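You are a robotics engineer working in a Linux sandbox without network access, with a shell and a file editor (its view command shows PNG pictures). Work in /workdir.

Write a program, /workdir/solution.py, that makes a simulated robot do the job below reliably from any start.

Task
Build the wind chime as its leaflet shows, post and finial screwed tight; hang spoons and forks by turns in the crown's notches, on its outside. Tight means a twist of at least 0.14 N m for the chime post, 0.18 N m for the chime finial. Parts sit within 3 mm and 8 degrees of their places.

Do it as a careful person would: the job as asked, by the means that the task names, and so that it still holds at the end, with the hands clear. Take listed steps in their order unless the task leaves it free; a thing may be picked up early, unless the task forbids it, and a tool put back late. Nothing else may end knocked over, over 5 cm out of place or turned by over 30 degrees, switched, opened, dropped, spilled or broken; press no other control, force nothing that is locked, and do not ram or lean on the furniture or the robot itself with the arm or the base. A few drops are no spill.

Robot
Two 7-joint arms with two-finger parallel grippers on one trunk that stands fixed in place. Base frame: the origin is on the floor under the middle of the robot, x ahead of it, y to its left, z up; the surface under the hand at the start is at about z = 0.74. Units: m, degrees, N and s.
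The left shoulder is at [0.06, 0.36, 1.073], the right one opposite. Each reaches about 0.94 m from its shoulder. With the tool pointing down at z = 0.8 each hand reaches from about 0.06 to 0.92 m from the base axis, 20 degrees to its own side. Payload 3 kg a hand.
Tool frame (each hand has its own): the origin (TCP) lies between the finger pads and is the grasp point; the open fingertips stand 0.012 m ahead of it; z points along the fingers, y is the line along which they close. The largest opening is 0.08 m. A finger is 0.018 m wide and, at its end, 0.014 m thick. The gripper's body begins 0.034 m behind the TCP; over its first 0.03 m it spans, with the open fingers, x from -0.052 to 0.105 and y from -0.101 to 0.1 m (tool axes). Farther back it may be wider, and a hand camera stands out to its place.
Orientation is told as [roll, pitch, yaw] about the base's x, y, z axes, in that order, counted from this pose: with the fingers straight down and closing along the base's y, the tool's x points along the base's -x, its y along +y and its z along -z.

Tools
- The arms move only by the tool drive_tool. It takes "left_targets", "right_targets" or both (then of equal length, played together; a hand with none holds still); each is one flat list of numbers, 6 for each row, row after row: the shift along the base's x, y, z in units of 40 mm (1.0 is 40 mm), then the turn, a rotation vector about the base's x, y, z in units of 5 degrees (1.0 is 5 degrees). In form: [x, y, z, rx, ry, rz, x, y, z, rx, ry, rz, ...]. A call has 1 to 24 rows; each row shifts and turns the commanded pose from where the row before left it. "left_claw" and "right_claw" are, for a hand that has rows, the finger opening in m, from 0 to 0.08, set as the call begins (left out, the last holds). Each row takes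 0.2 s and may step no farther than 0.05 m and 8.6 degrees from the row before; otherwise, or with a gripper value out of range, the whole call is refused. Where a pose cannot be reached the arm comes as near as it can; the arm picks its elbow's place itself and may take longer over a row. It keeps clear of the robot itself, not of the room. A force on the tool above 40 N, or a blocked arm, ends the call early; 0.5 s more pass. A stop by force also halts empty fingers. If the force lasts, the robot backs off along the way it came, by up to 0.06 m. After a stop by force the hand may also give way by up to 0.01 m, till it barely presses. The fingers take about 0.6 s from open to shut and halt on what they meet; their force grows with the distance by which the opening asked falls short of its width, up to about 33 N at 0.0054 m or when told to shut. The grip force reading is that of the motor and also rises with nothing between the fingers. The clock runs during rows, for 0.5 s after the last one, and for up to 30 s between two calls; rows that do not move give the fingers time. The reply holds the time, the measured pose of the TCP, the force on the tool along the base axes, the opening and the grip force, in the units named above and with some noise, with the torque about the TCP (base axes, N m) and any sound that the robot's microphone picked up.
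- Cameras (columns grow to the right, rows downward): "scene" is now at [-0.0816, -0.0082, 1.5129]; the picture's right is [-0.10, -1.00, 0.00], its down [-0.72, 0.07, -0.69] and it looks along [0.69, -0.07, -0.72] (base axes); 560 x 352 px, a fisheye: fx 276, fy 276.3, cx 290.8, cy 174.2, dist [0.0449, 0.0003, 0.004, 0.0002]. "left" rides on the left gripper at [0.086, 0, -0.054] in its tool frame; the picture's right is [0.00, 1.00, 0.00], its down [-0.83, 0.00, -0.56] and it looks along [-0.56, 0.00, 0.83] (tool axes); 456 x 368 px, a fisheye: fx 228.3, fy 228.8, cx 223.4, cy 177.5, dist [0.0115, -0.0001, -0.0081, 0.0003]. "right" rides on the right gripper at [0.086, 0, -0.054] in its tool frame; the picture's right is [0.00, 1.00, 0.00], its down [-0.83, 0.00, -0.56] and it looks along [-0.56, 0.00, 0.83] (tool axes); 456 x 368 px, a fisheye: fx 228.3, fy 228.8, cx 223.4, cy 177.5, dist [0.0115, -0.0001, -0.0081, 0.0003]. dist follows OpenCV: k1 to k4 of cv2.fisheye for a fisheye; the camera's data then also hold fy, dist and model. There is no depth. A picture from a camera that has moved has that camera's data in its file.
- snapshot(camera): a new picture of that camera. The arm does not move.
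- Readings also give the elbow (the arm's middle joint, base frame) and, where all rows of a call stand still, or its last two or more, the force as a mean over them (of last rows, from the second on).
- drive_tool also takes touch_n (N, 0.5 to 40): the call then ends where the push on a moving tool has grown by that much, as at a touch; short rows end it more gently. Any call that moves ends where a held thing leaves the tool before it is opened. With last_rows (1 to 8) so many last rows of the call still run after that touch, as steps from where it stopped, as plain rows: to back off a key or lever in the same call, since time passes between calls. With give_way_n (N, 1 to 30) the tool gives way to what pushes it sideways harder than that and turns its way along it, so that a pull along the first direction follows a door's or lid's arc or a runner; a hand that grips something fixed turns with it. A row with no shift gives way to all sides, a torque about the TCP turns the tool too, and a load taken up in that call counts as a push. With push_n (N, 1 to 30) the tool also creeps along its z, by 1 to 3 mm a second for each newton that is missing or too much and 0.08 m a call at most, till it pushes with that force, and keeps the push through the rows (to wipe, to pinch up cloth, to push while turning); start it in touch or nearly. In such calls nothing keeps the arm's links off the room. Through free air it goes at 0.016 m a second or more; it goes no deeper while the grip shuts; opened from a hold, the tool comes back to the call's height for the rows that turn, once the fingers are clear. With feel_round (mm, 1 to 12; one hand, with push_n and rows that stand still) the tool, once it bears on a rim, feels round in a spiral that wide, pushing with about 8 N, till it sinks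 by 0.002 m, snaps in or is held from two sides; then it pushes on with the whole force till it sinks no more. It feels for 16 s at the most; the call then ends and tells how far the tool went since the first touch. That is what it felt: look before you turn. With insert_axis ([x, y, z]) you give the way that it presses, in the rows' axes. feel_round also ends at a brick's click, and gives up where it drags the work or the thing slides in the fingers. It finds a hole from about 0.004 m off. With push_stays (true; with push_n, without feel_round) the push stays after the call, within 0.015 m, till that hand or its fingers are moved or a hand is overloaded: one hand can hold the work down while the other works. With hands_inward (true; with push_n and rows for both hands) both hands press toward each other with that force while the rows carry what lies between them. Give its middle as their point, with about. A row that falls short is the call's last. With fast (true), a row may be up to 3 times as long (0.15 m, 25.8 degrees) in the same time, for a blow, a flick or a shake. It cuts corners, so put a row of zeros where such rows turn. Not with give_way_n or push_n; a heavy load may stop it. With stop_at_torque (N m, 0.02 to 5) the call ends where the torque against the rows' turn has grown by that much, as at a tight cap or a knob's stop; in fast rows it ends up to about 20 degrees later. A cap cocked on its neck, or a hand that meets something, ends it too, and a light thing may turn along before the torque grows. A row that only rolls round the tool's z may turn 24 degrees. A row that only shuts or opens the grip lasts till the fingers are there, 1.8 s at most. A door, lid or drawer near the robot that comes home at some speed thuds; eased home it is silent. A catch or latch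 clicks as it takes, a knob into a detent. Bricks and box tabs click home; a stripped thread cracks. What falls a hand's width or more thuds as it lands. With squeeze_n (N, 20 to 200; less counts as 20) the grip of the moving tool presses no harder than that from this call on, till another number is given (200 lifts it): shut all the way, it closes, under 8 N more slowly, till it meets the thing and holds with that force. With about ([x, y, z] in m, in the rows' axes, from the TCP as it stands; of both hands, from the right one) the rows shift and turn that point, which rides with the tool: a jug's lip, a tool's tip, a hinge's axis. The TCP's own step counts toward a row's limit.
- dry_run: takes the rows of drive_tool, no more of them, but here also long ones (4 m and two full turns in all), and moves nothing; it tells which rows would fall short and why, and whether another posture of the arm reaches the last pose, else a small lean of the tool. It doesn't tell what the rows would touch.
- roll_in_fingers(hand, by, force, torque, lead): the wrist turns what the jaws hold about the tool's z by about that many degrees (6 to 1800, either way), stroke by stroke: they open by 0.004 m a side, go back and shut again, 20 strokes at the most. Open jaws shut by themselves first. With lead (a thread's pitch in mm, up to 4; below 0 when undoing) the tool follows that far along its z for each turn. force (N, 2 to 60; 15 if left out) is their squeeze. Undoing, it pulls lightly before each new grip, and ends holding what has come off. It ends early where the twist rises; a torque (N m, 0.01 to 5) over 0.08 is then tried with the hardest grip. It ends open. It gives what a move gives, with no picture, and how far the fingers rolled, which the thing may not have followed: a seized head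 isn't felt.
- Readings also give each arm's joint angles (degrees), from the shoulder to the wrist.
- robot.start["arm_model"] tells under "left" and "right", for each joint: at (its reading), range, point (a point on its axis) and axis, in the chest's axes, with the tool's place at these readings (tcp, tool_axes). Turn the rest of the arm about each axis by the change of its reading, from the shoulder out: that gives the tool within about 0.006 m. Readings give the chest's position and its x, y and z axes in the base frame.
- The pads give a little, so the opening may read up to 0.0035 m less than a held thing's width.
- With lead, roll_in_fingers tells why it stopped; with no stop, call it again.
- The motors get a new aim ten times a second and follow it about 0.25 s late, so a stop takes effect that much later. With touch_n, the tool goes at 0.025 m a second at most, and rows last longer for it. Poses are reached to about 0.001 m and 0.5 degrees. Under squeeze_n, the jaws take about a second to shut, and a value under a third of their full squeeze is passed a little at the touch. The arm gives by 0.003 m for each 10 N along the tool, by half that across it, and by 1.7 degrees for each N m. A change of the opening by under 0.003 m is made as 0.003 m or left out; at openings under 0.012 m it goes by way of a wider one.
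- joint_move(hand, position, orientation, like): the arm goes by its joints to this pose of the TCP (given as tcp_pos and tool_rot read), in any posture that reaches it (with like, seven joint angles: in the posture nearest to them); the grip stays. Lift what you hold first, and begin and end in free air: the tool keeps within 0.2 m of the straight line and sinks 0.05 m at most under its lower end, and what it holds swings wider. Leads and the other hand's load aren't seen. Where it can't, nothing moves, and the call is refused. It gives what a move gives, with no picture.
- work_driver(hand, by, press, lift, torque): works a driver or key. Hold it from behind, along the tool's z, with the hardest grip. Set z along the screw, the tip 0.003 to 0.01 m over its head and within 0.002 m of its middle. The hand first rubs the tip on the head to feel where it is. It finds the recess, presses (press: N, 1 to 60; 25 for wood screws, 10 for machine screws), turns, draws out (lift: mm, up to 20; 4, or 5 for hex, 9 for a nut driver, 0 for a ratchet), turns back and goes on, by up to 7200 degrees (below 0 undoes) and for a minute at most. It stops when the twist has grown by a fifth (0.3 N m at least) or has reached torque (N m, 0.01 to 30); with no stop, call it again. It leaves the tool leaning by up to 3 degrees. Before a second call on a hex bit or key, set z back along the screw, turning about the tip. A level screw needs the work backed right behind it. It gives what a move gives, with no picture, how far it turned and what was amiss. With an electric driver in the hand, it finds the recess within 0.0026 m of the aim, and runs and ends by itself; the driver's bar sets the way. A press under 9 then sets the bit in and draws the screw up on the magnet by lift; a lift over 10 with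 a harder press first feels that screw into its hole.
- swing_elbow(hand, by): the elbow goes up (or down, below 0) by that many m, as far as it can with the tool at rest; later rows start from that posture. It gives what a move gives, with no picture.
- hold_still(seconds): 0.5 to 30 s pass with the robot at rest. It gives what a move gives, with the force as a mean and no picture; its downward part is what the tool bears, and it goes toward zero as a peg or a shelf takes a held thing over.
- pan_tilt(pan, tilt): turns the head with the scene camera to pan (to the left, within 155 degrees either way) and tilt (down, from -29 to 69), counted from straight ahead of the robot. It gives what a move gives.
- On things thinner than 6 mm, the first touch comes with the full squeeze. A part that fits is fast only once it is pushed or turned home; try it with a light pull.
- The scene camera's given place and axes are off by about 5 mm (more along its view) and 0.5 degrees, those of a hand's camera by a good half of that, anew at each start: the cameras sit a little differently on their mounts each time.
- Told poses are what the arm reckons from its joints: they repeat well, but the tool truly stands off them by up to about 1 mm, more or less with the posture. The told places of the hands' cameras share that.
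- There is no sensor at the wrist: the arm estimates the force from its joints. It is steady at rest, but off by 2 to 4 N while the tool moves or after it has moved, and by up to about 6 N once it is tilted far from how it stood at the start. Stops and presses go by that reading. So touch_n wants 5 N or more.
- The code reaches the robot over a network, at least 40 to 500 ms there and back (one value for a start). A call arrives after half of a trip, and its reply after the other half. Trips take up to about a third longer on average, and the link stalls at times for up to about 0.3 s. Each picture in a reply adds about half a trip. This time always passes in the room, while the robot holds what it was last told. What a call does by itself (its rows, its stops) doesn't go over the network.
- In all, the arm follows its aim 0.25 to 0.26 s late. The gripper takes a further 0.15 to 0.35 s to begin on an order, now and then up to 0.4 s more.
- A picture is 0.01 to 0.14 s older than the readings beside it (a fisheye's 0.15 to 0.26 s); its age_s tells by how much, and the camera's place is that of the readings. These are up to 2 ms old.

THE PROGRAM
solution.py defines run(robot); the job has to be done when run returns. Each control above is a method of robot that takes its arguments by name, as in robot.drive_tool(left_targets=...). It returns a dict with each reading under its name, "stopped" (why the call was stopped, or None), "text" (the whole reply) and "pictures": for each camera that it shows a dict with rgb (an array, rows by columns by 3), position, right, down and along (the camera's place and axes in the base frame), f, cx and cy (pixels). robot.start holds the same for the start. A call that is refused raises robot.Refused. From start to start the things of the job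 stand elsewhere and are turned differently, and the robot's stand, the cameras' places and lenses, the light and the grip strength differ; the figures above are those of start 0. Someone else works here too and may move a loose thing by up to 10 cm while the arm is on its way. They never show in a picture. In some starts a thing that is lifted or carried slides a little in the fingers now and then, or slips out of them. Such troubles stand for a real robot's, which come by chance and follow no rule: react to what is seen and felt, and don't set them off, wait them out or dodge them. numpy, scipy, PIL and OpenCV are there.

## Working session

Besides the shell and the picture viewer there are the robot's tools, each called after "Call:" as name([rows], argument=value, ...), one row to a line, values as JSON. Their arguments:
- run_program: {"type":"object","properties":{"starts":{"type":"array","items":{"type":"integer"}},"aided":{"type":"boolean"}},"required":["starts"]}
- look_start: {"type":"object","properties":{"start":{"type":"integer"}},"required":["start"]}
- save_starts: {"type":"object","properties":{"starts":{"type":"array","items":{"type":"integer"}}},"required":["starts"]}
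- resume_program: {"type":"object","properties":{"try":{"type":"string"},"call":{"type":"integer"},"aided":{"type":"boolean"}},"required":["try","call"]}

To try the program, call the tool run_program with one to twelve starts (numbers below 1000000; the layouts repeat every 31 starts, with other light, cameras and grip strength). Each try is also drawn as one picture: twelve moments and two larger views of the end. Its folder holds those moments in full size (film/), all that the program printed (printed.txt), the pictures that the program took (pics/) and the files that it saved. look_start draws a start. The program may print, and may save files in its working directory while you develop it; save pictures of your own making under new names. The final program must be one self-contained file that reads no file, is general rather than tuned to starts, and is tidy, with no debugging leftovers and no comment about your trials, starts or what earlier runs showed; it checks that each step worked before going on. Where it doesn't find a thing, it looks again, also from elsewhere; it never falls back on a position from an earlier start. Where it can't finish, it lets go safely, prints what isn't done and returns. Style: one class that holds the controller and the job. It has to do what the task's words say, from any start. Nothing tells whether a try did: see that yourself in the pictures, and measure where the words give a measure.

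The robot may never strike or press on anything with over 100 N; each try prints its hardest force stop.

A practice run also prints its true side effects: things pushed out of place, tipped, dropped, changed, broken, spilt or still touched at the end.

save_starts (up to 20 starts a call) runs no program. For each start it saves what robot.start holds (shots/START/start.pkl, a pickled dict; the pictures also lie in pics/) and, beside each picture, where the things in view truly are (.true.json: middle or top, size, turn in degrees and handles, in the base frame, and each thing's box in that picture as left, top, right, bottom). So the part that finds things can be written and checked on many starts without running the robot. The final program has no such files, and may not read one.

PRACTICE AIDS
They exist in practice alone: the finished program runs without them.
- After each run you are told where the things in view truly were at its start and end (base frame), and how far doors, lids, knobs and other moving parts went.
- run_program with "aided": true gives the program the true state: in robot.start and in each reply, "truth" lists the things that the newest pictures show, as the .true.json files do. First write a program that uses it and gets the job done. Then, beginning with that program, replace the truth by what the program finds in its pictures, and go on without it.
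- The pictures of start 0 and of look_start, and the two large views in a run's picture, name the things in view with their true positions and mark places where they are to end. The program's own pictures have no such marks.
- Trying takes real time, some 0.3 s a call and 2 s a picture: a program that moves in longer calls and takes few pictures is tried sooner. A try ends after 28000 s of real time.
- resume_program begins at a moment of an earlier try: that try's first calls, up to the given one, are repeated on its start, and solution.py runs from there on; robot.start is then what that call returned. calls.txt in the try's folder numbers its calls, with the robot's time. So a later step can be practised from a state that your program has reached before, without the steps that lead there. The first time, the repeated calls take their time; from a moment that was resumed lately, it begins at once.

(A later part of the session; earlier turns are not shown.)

```bash
cd /workdir && cat src/e_robot.py
```

```text
# ---------------------------------------------------------------- the controller

SIDE = {"left": 1, "right": -1}
SURVEY = {"left": [(0.50, 0.33, 1.02, 0, 0), (0.50, 0.10, 1.0, 0, 0), (0.62, 0.2, 1.04, 0, -25)],
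          "right": [(0.48, -0.4, 1.0, 0, 0), (0.64, -0.36, 1.04, 0, -25), (0.48, -0.2, 1.0, 0, 0)]}
WORK_AREA = (0.48, -0.6), (0.97, 0.55)
HOMES = {"board": ((0.55, -0.1), (0.95, 0.5)), "rack": ((0.55, -0.6), (0.95, -0.1))}
# What each hand has to find, what it first takes its bearings from, and its turned views as (yaw, y).
LOOKOUT = {"left": (["board", "crown", "foot", "tube", "disc", "bead 1", "bead 2", "post", "dome", "finial"],
                    ["board", "crown", "foot", "tube"], [(-60, 0.34), (60, 0.05)]),
           "right": (["rack"], ["foot", "rack"], [(60, -0.37), (-60, -0.12)])}


class WindChime:
    def __init__(self, robot):
        self.robot = robot
        self.reading = robot.start
        self.shoulder, self.mount, self.cloth, self.views = {}, {}, {}, {}
        for hand in SIDE:
            picture, (tcp, tool) = robot.start["pictures"][hand], self.pose(hand)
            axes = np.array([picture[key] for key in ("right", "down", "along")]) @ tool
            self.mount[hand] = [(picture["position"] - tcp) @ tool, Rotation.from_matrix(axes).as_matrix()]
            self.shoulder[hand] = np.add(robot.start["chest position"], robot.start["arm_model"][hand]["point"][1])
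        self.things = {}  # by name, in the base frame
        self.held = {}  # by hand, in the tool frame
        self.built = []  # the names of what sits on the foot
        self.racked = set(SLOTS)  # the names of what hangs in the rack
        self.lost = []  # the hands and names of what has slipped and is yet to be found
        self.vacated = []  # places and radii where the first pictures show things that may be moved
        self.notches = {}  # for each spoon and fork, the yaw at which the right hand hooks it on
        self.doubtful = {"finial"}  # the names of parts that may rest in any way
        self.studied = []  # the hands whose cameras are closely calibrated
        self.wall = min(self.pose("right")[0][1] - 0.11, -0.53)  # how far to the right the room is known to be free

    # ------------------------------------------------------------ moving

    def pose(self, hand):
        tool = Rotation.from_euler("xyz", self.reading[hand + "_tool_rot"], degrees=True).as_matrix()
        return np.array(self.reading[hand + "_tcp_pos"]), tool @ FINGERS_DOWN

    def outward(self, hand, place):
        return bearing(place - self.shoulder[hand])

    def attitude(self, hand):
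        """The hand's yaw, counted on as far as its wrist is wound, and its lean."""
        tcp, tool = self.pose(hand)
        forearm, bend, wrist = self.reading[hand + "_joint angles"][4:]
        wound = self.outward(hand, tcp) + SIDE[hand] * (wrist + forearm * np.cos(np.radians(bend)))
        yaw = wound + wrap(bearing(tool[:, 1]) - 90 - wound)
        return np.array([yaw, np.degrees(np.arctan2(tool[:, 2] @ heading(yaw), -tool[2, 2]))])

    def width(self, hand):
        return self.reading[hand + "_width"]

    def drive(self, hand, rows, width=None, **options):
        """Plays rows of shifts (m) and turns (degrees); tells whether they ran to their end without a touch."""
        goal = self.pose(hand)[0] + np.sum(rows, axis=0)[:3]
        rows = np.array(rows) / [0.04, 0.04, 0.04, 5, 5, 5]
        if width is not None and hand not in self.held:
            options[hand + "_claw"] = width
        for first in range(0, len(rows), 24):
            options[hand + "_targets"] = rows[first:first + 24].ravel().tolist()
            self.reading = self.robot.drive_tool(**options)
            if hand in self.held and not self.holds(hand, self.held[hand]["kind"]):
                self.lost.append((hand, self.let_go(hand)))
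                raise RuntimeError(f"the {self.lost[-1][1]} slipped out of the fingers")
            if "asked" in (self.reading["stopped"] or ""):
                return False
            if self.reading["stopped"]:
                raise RuntimeError(f"the {hand} hand met something")
        if np.linalg.norm(self.pose(hand)[0] - goal) > 0.012:
            raise RuntimeError(f"the {hand} arm fell short")
        return True

    def shift(self, hand, by, pace=0.01, **options):
        count = int(np.linalg.norm(by) / pace) + 1
        return self.drive(hand, [[*np.divide(by, count), 0, 0, 0]] * count + [[0] * 6], **options)

    def move(self, hand, place, attitude=None, point=np.zeros(3), pace=0.04, spin=7.0, **options):
        """Takes a point of the tool straight to a place while the hand turns to a yaw and lean."""
        (tcp, tool), first = self.pose(hand), self.attitude(hand)
        last = first if attitude is None else np.array(attitude, float)
        slant, start = rotation_vector(tool @ stance(*first).T), tcp + tool @ point
        degrees = np.linalg.norm(last - first) + np.linalg.norm(slant)
        if hand in self.held:
            pace, spin = min(pace, 0.012), min(spin, 4)
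        count = int(max(np.linalg.norm(place - start) / pace, degrees / spin)) + 1
        rows = []
        for share in np.linspace(0, 1, count + 1)[1:]:
            next_tool = turn(slant, 1 - share) @ stance(*(first + share * (last - first)))
            next_tcp = start + share * (place - start) - next_tool @ point
            rows.append([*(next_tcp - tcp), *rotation_vector(next_tool @ tool.T)])
            tcp, tool = next_tcp, next_tool
        return self.drive(hand, rows + [[0] * 6], **options)

    def settle(self, hand, place, attitude=None, point=np.zeros(3), **options):
        """Like move, and then takes out what the arm fell short."""
        if not self.move(hand, place, attitude, point, **options):
            return False
        for _ in range(3):
            tcp, tool = self.pose(hand)
            miss = place - tcp - tool @ point
            if np.hypot(np.linalg.norm(miss[:2]), miss[2] / 2) < 0.4 * MM:
                break
            self.shift(hand, 0.7 * miss)
        return np.linalg.norm(miss) < 3 * MM

    def fingers(self, hand, width):
        self.drive(hand, [[0] * 6] * 5, width)

    def twist(self, hand):
        """Waits a moment; gives the torque on the tool about the vertical."""
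        self.reading = self.robot.hold_still(seconds=1.0)
        return self.reading[hand + "_ft_torque"][2]

    # ------------------------------------------------------------ keeping clear

    def reaches(self, hand, place, tool, stretch=0.0):
        return np.linalg.norm(forearm(self.shoulder[hand], place, tool)[0] - self.shoulder[hand]) < 0.703 + stretch

    def bends_back(self, hand, place, tool):
        """Tells whether the wrist is straight or bent back; turning there would wind the forearm to its stop."""
        along = forearm(self.shoulder[hand], place, tool)[1]
        side = heading(self.outward(hand, place) + 90)
        return abs(tool[:, 2] @ side) < 0.26 and np.cross(along, tool[:, 2]) @ side < 0.2

    def floor(self, points, margin=0.001):
        """The height of the board or the table under points."""
        on_board = inside(self.things["board"], points) > -margin if "board" in self.things else 0
        return TABLE + 0.008 * on_board

    def obstacles(self, ignore=()):
        clouds = [surface(thing) - 0.003 * UP * (name == "board")
                  for name, thing in self.things.items() if name not in ignore]
        return np.vstack(clouds + [np.zeros((1, 3))])

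    def boxes(self, hand, width):
        boxes = hand_boxes(width)
        if hand in self.held:
            points = surface(self.held[hand])
            slices = [points[points[:, 0] // 0.025 == k] for k in np.unique(points[:, 0] // 0.025)]
            boxes = np.vstack([boxes, [np.stack([part.min(0), part.max(0)], 1) for part in slices]])
        return boxes

    def off_wall(self, hand, boxes, tcp, tool):
        balls = forearm_balls(self.shoulder[hand], tcp, tool)
        return min(corners(boxes, tcp, tool)[:, 1].min(), balls[:, 1].min() - 0.05) - self.wall

    def room(self, hand, boxes, tcp, tool, points):
        """How far the hand and the forearm stay from the wall and the points."""
        ends, balls = corners(boxes, tcp, tool), forearm_balls(self.shoulder[hand], tcp, tool)
        if (ends[:, 2] < self.floor(ends, 0.004) + 0.0005).any():
            return 0.0
        return min(gap(boxes, tcp, tool, points), self.off_wall(hand, boxes, tcp, tool) + 0.011,
                   spatial.distance.cdist(balls, points[points[:, 2] > 0.8]).min(initial=1) - 0.062)

    def best_grip(self, hand, places, boxes, options, ignore=()):
        """Of the (yaw, lean) options, the one with most room at the places and above them.

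        Gives it with a small shift of the grasp point that keeps the fingers off the floor and off edges.
        """
        points, best = self.obstacles(ignore), (-1, None)
        for (yaw, lean), back in itertools.product(options, (0, 0.003, -0.003)):
            tool, wound = stance(yaw, lean), yaw - self.outward(hand, places[0])
            ends = corners(boxes, places[0] - back * heading(yaw), tool)
            rise = max((self.floor(ends, 0.004) + 0.0015 - ends[:, 2]).max(), 0)
            offset = rise * UP - back * heading(yaw)
            cost = 1e-5 * abs(wound) + 1e-4 * abs(lean) + abs(back) + rise
            if rise > places[0][2] - ends[::len(boxes), 2].min() - 0.0025 or not -115 < -SIDE[hand] * wound < 205 or 0.014 - cost < best[0]:
                continue
            if all(self.reaches(hand, place + h * UP, tool) for place in places for h in (0, 0.08)):
                room = min(self.room(hand, boxes, place + offset + h * UP, tool, points)
                           for place in places for h in (0, 0.02, 0.05, 0.09, 0.14))
                if room > 0.003 and min(room, 0.014) - cost > best[0]:
                    best = min(room, 0.014) - cost, ((yaw, lean), offset)
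        return best[1]

    def all_round(self, hand, place, leans):
        return [(self.outward(hand, place) + SIDE[hand] * a, lean) for a in range(-190, 101, 10) for lean in leans]

    def ceiling(self, hand, way):
        """How high the hand gets over a waypoint (place and attitude); 0 if it is out of reach."""
        return next((z for z in np.arange(1.35, 0.75, -0.01)
                     if self.reaches(hand, at_height(way, z), stance(*way[3:]))), 0)

    def route(self, hand, place, attitude, width):
        """Waypoints that lead from above the hand to above a pose, over or round all things."""
        tcp = self.pose(hand)[0]
        first, last = np.r_[tcp, self.attitude(hand)], np.r_[place, attitude]
        boxes, points = self.boxes(hand, max(self.width(hand), width or 0)), self.obstacles()
        detours = [[first + share * (last - first) + np.r_[far * heading(bearing(place - tcp) + aside), 0, 0]]
                   for far in (0.08, 0.18) for aside in range(0, 360, 45) for share in (0.5, 0.9, 0.1)]
        detours.sort(key=lambda via: apart(via[0], first) + apart(via[0], last))
        for margin, via in itertools.product((0.015, 0.004), [[]] + detours):
            ways = np.array([first, *via, last])
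            lowest, highest = ways[:, 2].copy(), np.array([self.ceiling(hand, way) for way in ways])
            if not highest[1:-1].all():
                continue
            for level in np.arange(lowest.max(), max(highest.max(), lowest.max()) + 0.01, 0.015):
                ways[:, 2] = np.maximum(np.minimum(level, highest), lowest)
                path = ((way[:3], stance(*way[3:])) for a, b in zip(ways, ways[1:])
                        for way in np.linspace(a, b, int(np.abs((b - a) / (0.02, 0.02, 0.02, 8, 8)).max()) + 2))
                if all(self.reaches(hand, *pose, 0.012) and not self.bends_back(hand, *pose)
                       and self.room(hand, boxes, *pose, points) > margin for pose in path):
                    return list(ways)
        raise RuntimeError(f"the {hand} hand finds no free way")

    def travel(self, hand, place, attitude, width=None):
        """Goes to a pose over and round all things."""
        for way in self.route(hand, place, attitude, width) + [np.r_[place, attitude]]:
            if np.any(np.abs(way - np.r_[self.pose(hand)[0], self.attitude(hand)]) > [0.002, 0.002, 0.002, 1, 1]):
                self.move(hand, way[:3], way[3:], width=width)

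    def hover(self, hand, place, attitude, width=None):
        """Goes as near to a pose as it is free and within reach."""
        boxes, points, tool = self.boxes(hand, width or self.width(hand)), self.obstacles(), stance(*attitude)
        place = np.array(place, float)
        for _ in range(100):
            if self.off_wall(hand, boxes, place, tool) < 0.005:
                place[1] += 0.005
            elif not self.reaches(hand, place, tool):
                place -= 0.01 * heading(self.outward(hand, place))
            elif self.room(hand, boxes, place, tool, points) < 0.015:
                place += 0.01 * UP
            else:
                break
        self.travel(hand, place, attitude, width)

    def askew(self, hand):
        """How far the upper arm or the forearm is twisted; that grows as the hand goes round."""
        angles = np.abs(self.reading[hand + "_joint angles"])
        return max(angles[2], angles[4] - 30)

    def park(self, hand):
        """Takes an empty hand out of the way; it goes the last bit by its joints, to get the elbow over the arm."""
        side = SIDE[hand]
        places = [[0.42, max(0.45 * side, self.wall + 0.13), 1.05]]
        if hand in self.held or np.linalg.norm(self.pose(hand)[0] - places[0]) < 0.02:
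            return
        try:
            self.travel(hand, np.array([0.5, 0.34 * side, 1.07]), (0, 0))
        except RuntimeError:
            if self.pose(hand)[0][2] < 1.06:
                raise
        if self.askew(hand) > 50:
            places.insert(0, [0.5, 0.3 * side, 1.15])
            self.move(hand, np.array(places[0]))
        for place in places:
            wound = -side * self.outward(hand, place)
            self.reading = self.robot.joint_move(hand=hand, position=place, orientation=[0, 0, 0],
                                                 like=[wound, -30, 0, 150, 0, 60, wound])

    # ------------------------------------------------------------ seeing

    def look(self, hand):
        picture = self.robot.snapshot(camera=hand)["pictures"][hand]
        return make_view(picture, *self.pose(hand), self.width(hand), self.mount[hand], self.cloth.get(hand))

    def overview(self, hand):
        self.park(hand)
        views = []
        for x, y, z, yaw, lean in SURVEY[hand]:
            self.hover(hand, (x, y, z), (yaw, lean))
            views.append(self.look(hand))
        self.cloth.setdefault(hand, np.median([view["cloth"] for view in views], axis=0))
        return views

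    def note(self, name, thing):
        """Keeps a thing's place, and with it that of whatever stands on it."""
        if name == "foot":
            for other in self.built:
                self.things[other]["place"] = self.things[other]["place"] + thing["place"] - self.things[name]["place"]
        if name == "rack":
            for other in self.racked:
                self.things[other] = in_rack(thing, other)
        self.things[name] = thing

    def guesses(self, views, kind, low, high, fallen):
        """How and where between two corners a thing may rest, and how well the colours speak for that."""
        shape = SHAPES[kind]
        if shape["colour"] == "wood":
            for place, yaw, score in oblong_candidates(views, shape, low, high, 5):
                yield new_thing(kind, place, yaw), score
            return
        for place, score in round_candidates(views, shape, low, high, 5):
            for guess in upright_guesses(kind, at_height(place, self.floor(place))):
                yield guess, score
        if fallen and "half" in shape:
            for place, yaw, score in oblong_candidates(views, shape, np.maximum(low, (0, -0.3)), high, 3):
                for toward in (yaw, yaw + 180):
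                    yield tipped(new_thing(kind, place), toward, 92 if kind == "post" else 90, self.floor(place)), score

    def identify(self, views, name, low, high, fallen=False, least=0.55):
        """Looks for a thing between two corners, where no other is known; tells whether it is there."""
        kind, best = name.split()[0], (least, None)
        others = [thing for other, thing in self.things.items()
                  if other != name and "rings" in thing["shape"] and "rings" in SHAPES[kind]
                  and (not fallen or other == "foot" or thing["shape"]["colour"] == SHAPES[kind]["colour"])]
        for guess, score in self.guesses(views, kind, low, high, fallen):
            if any(apart(surface(guess).mean(0), thing["place"]) < radius_of(thing) + 0.008 for thing in others):
                continue
            if kind == "finial":
                thing = finial_pose(views, guess, guess["place"][2], True)
            else:
                thing = relocate(views, guess, 5, 1.5, *looseness(guess), count=7 if "wires" in guess["shape"] else 19)
            if kind in ("post", "tube"):
                axis = np.linspace(point_of(thing, 0.01), point_of(thing, 2 * thing["shape"]["half"][0] - 0.01), 20)
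                total, seen = colour_plan(views, thing["shape"]["colour"], axis[None])
                score = total.sum() / (seen.sum() + 5) - 0.3 * (not stands(thing))
            merit = thing["support"] + 0.5 * score
            print("   cand", name, guess["place"].round(3), round(float(score), 2), round(thing["support"], 2), thing["axes"][:, 2].round(2))  # DEV
            if merit > best[0]:
                best = merit, thing
        if best[1]:
            self.note(name, best[1])
        return best[1] is not None

    def search(self, hand, name):
        """Finds a thing anew: first round where it was, then all over the table."""
        if name in self.racked:
            name = "rack"
        if name in SLOTS:
            raise RuntimeError(f"the {name} is lost")
        if name.split()[0] in TILTS:
            self.doubtful.add(name)
        if name in self.things:
            middle, views = self.things[name]["place"], []
            yaw = self.outward(hand, middle)
            for aside in (-0.06, 0.06):
                self.hover(hand, at_height(middle, 1.0) - 0.06 * heading(yaw) + aside * heading(yaw + 90), (yaw, 0))
                views.append(self.look(hand))
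            least = {"finial": 0.4, "post": 0.6, "rack": 0.6, "board": 0.6}.get(name, 0.8)
            if self.identify(views, name, middle[:2] - 0.14, middle[:2] + 0.14, True, least):
                return
        for eye in sorted(SIDE, key=lambda other: other != hand):
            if eye != hand:
                self.park(hand)
            found = self.identify(self.overview(eye), name, *WORK_AREA, True)
            if eye != hand:
                self.park(eye)
            if found:
                return
        raise RuntimeError(f"the {name} is not to be found")

    def study(self, name):
        """Sees from three sides, close by, how a part rests, if that is in doubt."""
        for _ in range(3):
            if name not in self.doubtful:
                return
            thing, views = self.things[name], []
            middle = point_of(thing, KNURL) if name == "finial" else middle_of(thing)
            for wound in (-130, -40, 50):
                yaw = self.outward("left", middle) + wound
                rise = 0.045 if thing["kind"] in ("finial", "bead") else 0.07
                self.hover("left", middle + rise * UP + 0.02 * heading(yaw), (yaw, 0), 0.08)
                views.append(self.look("left"))
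            floors = np.unique(self.floor(middle + np.array([0.006 * heading(a) for a in range(0, 360, 45)])))
            thing = max((resting_pose(views, thing, floor) for floor in floors), key=lambda other: other["support"])
            print("  study", name, thing["place"], round(bearing(thing["axes"][:, 2])), round(np.degrees(np.arccos(thing["axes"][2, 2]))), round(thing["support"], 2))  # DEV
            if thing["support"] > (0.5 if name == "finial" else 0.4):
                self.things[name] = thing
                self.doubtful.remove(name)
            else:
                self.search("left", name)

    def follow(self, views, thing):
        """Fits a loose thing anew as the hand comes nearer; its support tells whether it is still there."""
        if "views" in thing:
            there = overlap([colour_window(views[-1], "brass", point_of(thing, KNURL))], thing) ** 2
            return dict(finial_pose(thing["views"] + views, thing, thing["floor"], False), support=there)
        if len(views) == 1:
            return relocate(views, thing, 3, 0.7, *looseness(thing))
        return relocate(views, thing, 2, 0.7, *looseness(thing), count=7, lifts=(0, -2.5, 2.5))

    def grounded(self, thing):
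        """A thing as it was seen, but no lower than the table or the board lets it be."""
        points = surface(thing)
        return dict(thing, place=thing["place"] + max(np.min(self.floor(points)) - points[:, 2].min(), 0) * UP)

    def calibrate(self, hand, views, names):
        """Finds how the hand's camera truly sits, from things seen with the hand turned variously."""
        names, mount = [name for name in names if name in self.things], list(self.mount[hand])
        things = [dict(self.things[name]) for name in names]
        for name, thing in zip(names, things):
            thing["place"] = at_height(thing["place"], TABLE if name == "rack" else self.floor(thing["place"]))
            thing["slack"] = slack_of(6, 0.3, 0, looseness(thing)[1])
        fit(views, things, (6, 5, 4, 3, 3, 2, 2, 1.5), mount)
        print("mount", hand, (mount[0] * 1000).round(2), [round(t["support"], 2) for t in things], things[0]["place"])  # DEV
        if max((thing["support"] for thing in things), default=0) < 0.5:
            return False
        self.mount[hand] = mount
        for name, thing in zip(names, things):
            self.note(name, thing)
        return True

    def find_wall(self, views):
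        """Takes the wall to stand where the cloth ends on the right."""
        grid = ground_grid((0.58, -0.9), (0.95, -0.3), 0.005) + TABLE * UP
        cloth, seen = colour_plan(views, "cloth", grid)
        self.wall = min(grid[0, np.cumsum(0.5 - cloth.sum(0) / (seen.sum(0) + 1)).argmax() + 1, 1], -0.53)
        print("wall", self.wall)  # DEV

    def survey(self):
        """Finds all things of the job."""
        for hand in SIDE:
            self.move(hand, at_height(self.pose(hand)[0], 1.08), width=0.08)
        self.park("right")
        for hand, (names, marks, extra) in LOOKOUT.items():
            views = self.views[hand] = self.overview(hand)
            for name in marks:
                if name not in self.things:
                    self.identify(views, name, *HOMES.get(name, WORK_AREA))
            for yaw, y in extra:
                self.hover(hand, (0.66, y, 1.04), (yaw, 0))
                views.append(self.look(hand))
            self.calibrate(hand, views, marks[hand == "left":])
            for name in names:
                if name not in self.things or name == "board":
                    if not self.identify(views, name, *HOMES.get(name, WORK_AREA)):
                        self.search(hand, name)
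            if hand == "right":
                self.find_wall(views)
            self.park(hand)
        self.vacated = [(self.things["foot"]["place"], 0.078), (self.things["finial"]["place"], 0.04)]
```

```bash
cd /workdir && cat dev/build.sh && cat dev/debug.py
```

```text
#!/bin/bash
cd /workdir
if [ "$1" = final ]; then cat src/*.py | grep -v '# DEV$' > solution.py
else cat src/*.py dev/debug.py $2 > solution.py; fi
python -c "import ast;ast.parse(open('/workdir/solution.py').read())" && wc -l solution.py


# ======== development wrapper
import pickle as _pk, time as _tm, traceback as _tb
np.set_printoptions(precision=4, suppress=True, linewidth=200)
_LOG = dict(views=[], n=0, depth=0, stage='')
def _fmt(a):
    if isinstance(a, np.ndarray): return str(a.round(4).tolist())
    if isinstance(a, (tuple, list)): return '(' + ','.join(_fmt(x) for x in a[:6]) + ')'
    if isinstance(a, (float, np.floating)): return '%.4g' % a
    if callable(a) or isinstance(a, dict): return '.'
    return str(a)
class _Robot:
    def __init__(s, r): s._r = r; s.start = r.start; s.Refused = r.Refused
    def __getattr__(s, n):
        def f(**k):
            r = getattr(s._r, n)(**k); _LOG['n'] += 1
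            h = k.get('hand') or ('left' if 'left_targets' in k else 'right' if 'right_targets' in k else None)
            if 'truth' in r and n == 'snapshot': _LOG['truth'] = r['truth']
            if n != 'snapshot':
                extra = [l for l in r['text'].split('\n') if not l.startswith(('t:', 'left_', 'right_', 'chest', 'head', 'left joints', 'right joints'))]
                if h: print('      .%d %s %s t%.0f' % (_LOG['n'], n[:5], h[0], r['t']), r[h + '_tcp_pos'], r[h + '_tool_rot'], 'F', r[h + '_wrist_force'], 'Tz', r[h + '_ft_torque'][2], 'w', r[h + '_width'], r[h + '_grip_force'], 'q', *[round(x) for x in r[h + '_joint angles']])
                for l in extra: print('    >>', _LOG['n'], l[:260])
            return r
        return f
def _wrap(name):
    old = getattr(WindChime, name)
    def f(self, *a, **k):
        print(' ' * _LOG['depth'] + '#%d' % _LOG['n'], name, *[_fmt(x) for x in a if not (isinstance(x, list) and x and isinstance(x[0], dict))])
        _LOG['depth'] += 1; was = _LOG['stage']; _LOG['stage'] = was + '/' + name + ''.join(' ' + x for x in a if isinstance(x, str))
        if _LOG['depth'] == 1: _pk.dump({k: ({n: {a: b for a, b in t.items() if a != 'views'} for n, t in v.items()} if k in ('things', 'held') else v) for k, v in self.__dict__.items() if k not in ('robot', 'reading', 'views')}, open('state_%d.pkl' % _LOG['n'], 'wb'))
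        try: return old(self, *a, **k)
        finally: _LOG['depth'] -= 1; _LOG['stage'] = was
    setattr(WindChime, name, f)
_QUIET = 'run guesses face_hook bends_back off_wall twist find_wall chime_in_place askew grounded aside_grip free_ground follow part_grip ceiling first_notch route pose outward attitude width drive shift move settle fingers rest reaches floor obstacles boxes room best_grip note let_go hung_at build_in spot_margins all_round travel hover look in_hand note_held holds upright identify overview attempt steps'.split()
for _n in [n for n in vars(WindChime) if not n.startswith('_') and n not in _QUIET]: _wrap(_n)
_look = WindChime.look
def _look2(self, hand):
    v = _look(self, hand)
    strip = lambda t: {k: x for k, x in t.items() if k in ('kind', 'place', 'axes', 'name')}
    _LOG['views'].append(dict(n=_LOG['n'], stage=_LOG['stage'], hand=hand, pic=_LOG['pic'], tcp=v['tcp'], tool=v['tool'], width=v['width'], mount=list(self.mount[hand]), cloth=v['cloth'],
        things={n: strip(t) for n, t in self.things.items()}, held={h: strip(t) for h, t in self.held.items()}, truth=_LOG.pop('truth', None)))
    print('      view', len(_LOG['views']) - 1)
    return v
WindChime.look = _look2
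_mv = make_view
def make_view(picture, *a):
    _LOG['pic'] = picture
    return _mv(picture, *a)
def run(robot):
    import contextlib, io
    r = _Robot(robot)
    if 'left' not in r.start.get('pictures', {}) or 'right' not in r.start['pictures'] or 'arm_model' not in r.start:
        r.start = dict(r.start, pictures={h: robot.snapshot(camera=h)['pictures'][h] for h in SIDE}, arm_model=_pk.load(open('/workdir/shots/0/start.pkl', 'rb'))['arm_model'])
    c = WindChime(r); t0 = _tm.process_time(); o = io.StringIO(); end = ''
    with contextlib.redirect_stdout(o):
        try: _script(c)
        except Exception: end = _tb.format_exc(); print(end)
    open('log.txt', 'w').write(o.getvalue())
    print(*[l for l in o.getvalue().split('\n') if l.startswith(('Not done', 'Trouble'))], end[-160:], 'END cpu %.0f' % (_tm.process_time() - t0), sep='\n')
    for k in range(0, len(_LOG['views']), 50): _pk.dump(_LOG['views'][k:k + 50], open('views%02d.pkl' % (k // 50), 'wb'))
def _restore(c, run, n):
    c.__dict__.update(_pk.load(open('/workdir/runs/%s/state_%d.pkl' % (run, n), 'rb')))
    for t in list(c.things.values()) + list(c.held.values()): t['shape'] = SHAPES[t['kind']]
    L = sum((_pk.load(open(f, 'rb')) for f in sorted(__import__('glob').glob('/workdir/runs/%s/views*.pkl' % run))), [])
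    c.views = {h: [_mv(r['pic'], r['tcp'], r['tool'], r['width'], c.mount[h], c.cloth[h]) for r in L if r['stage'] == '/survey' and r['hand'] == h] for h in SIDE}
    c.doubtful.add('finial')
def _script(c): c.run()
```

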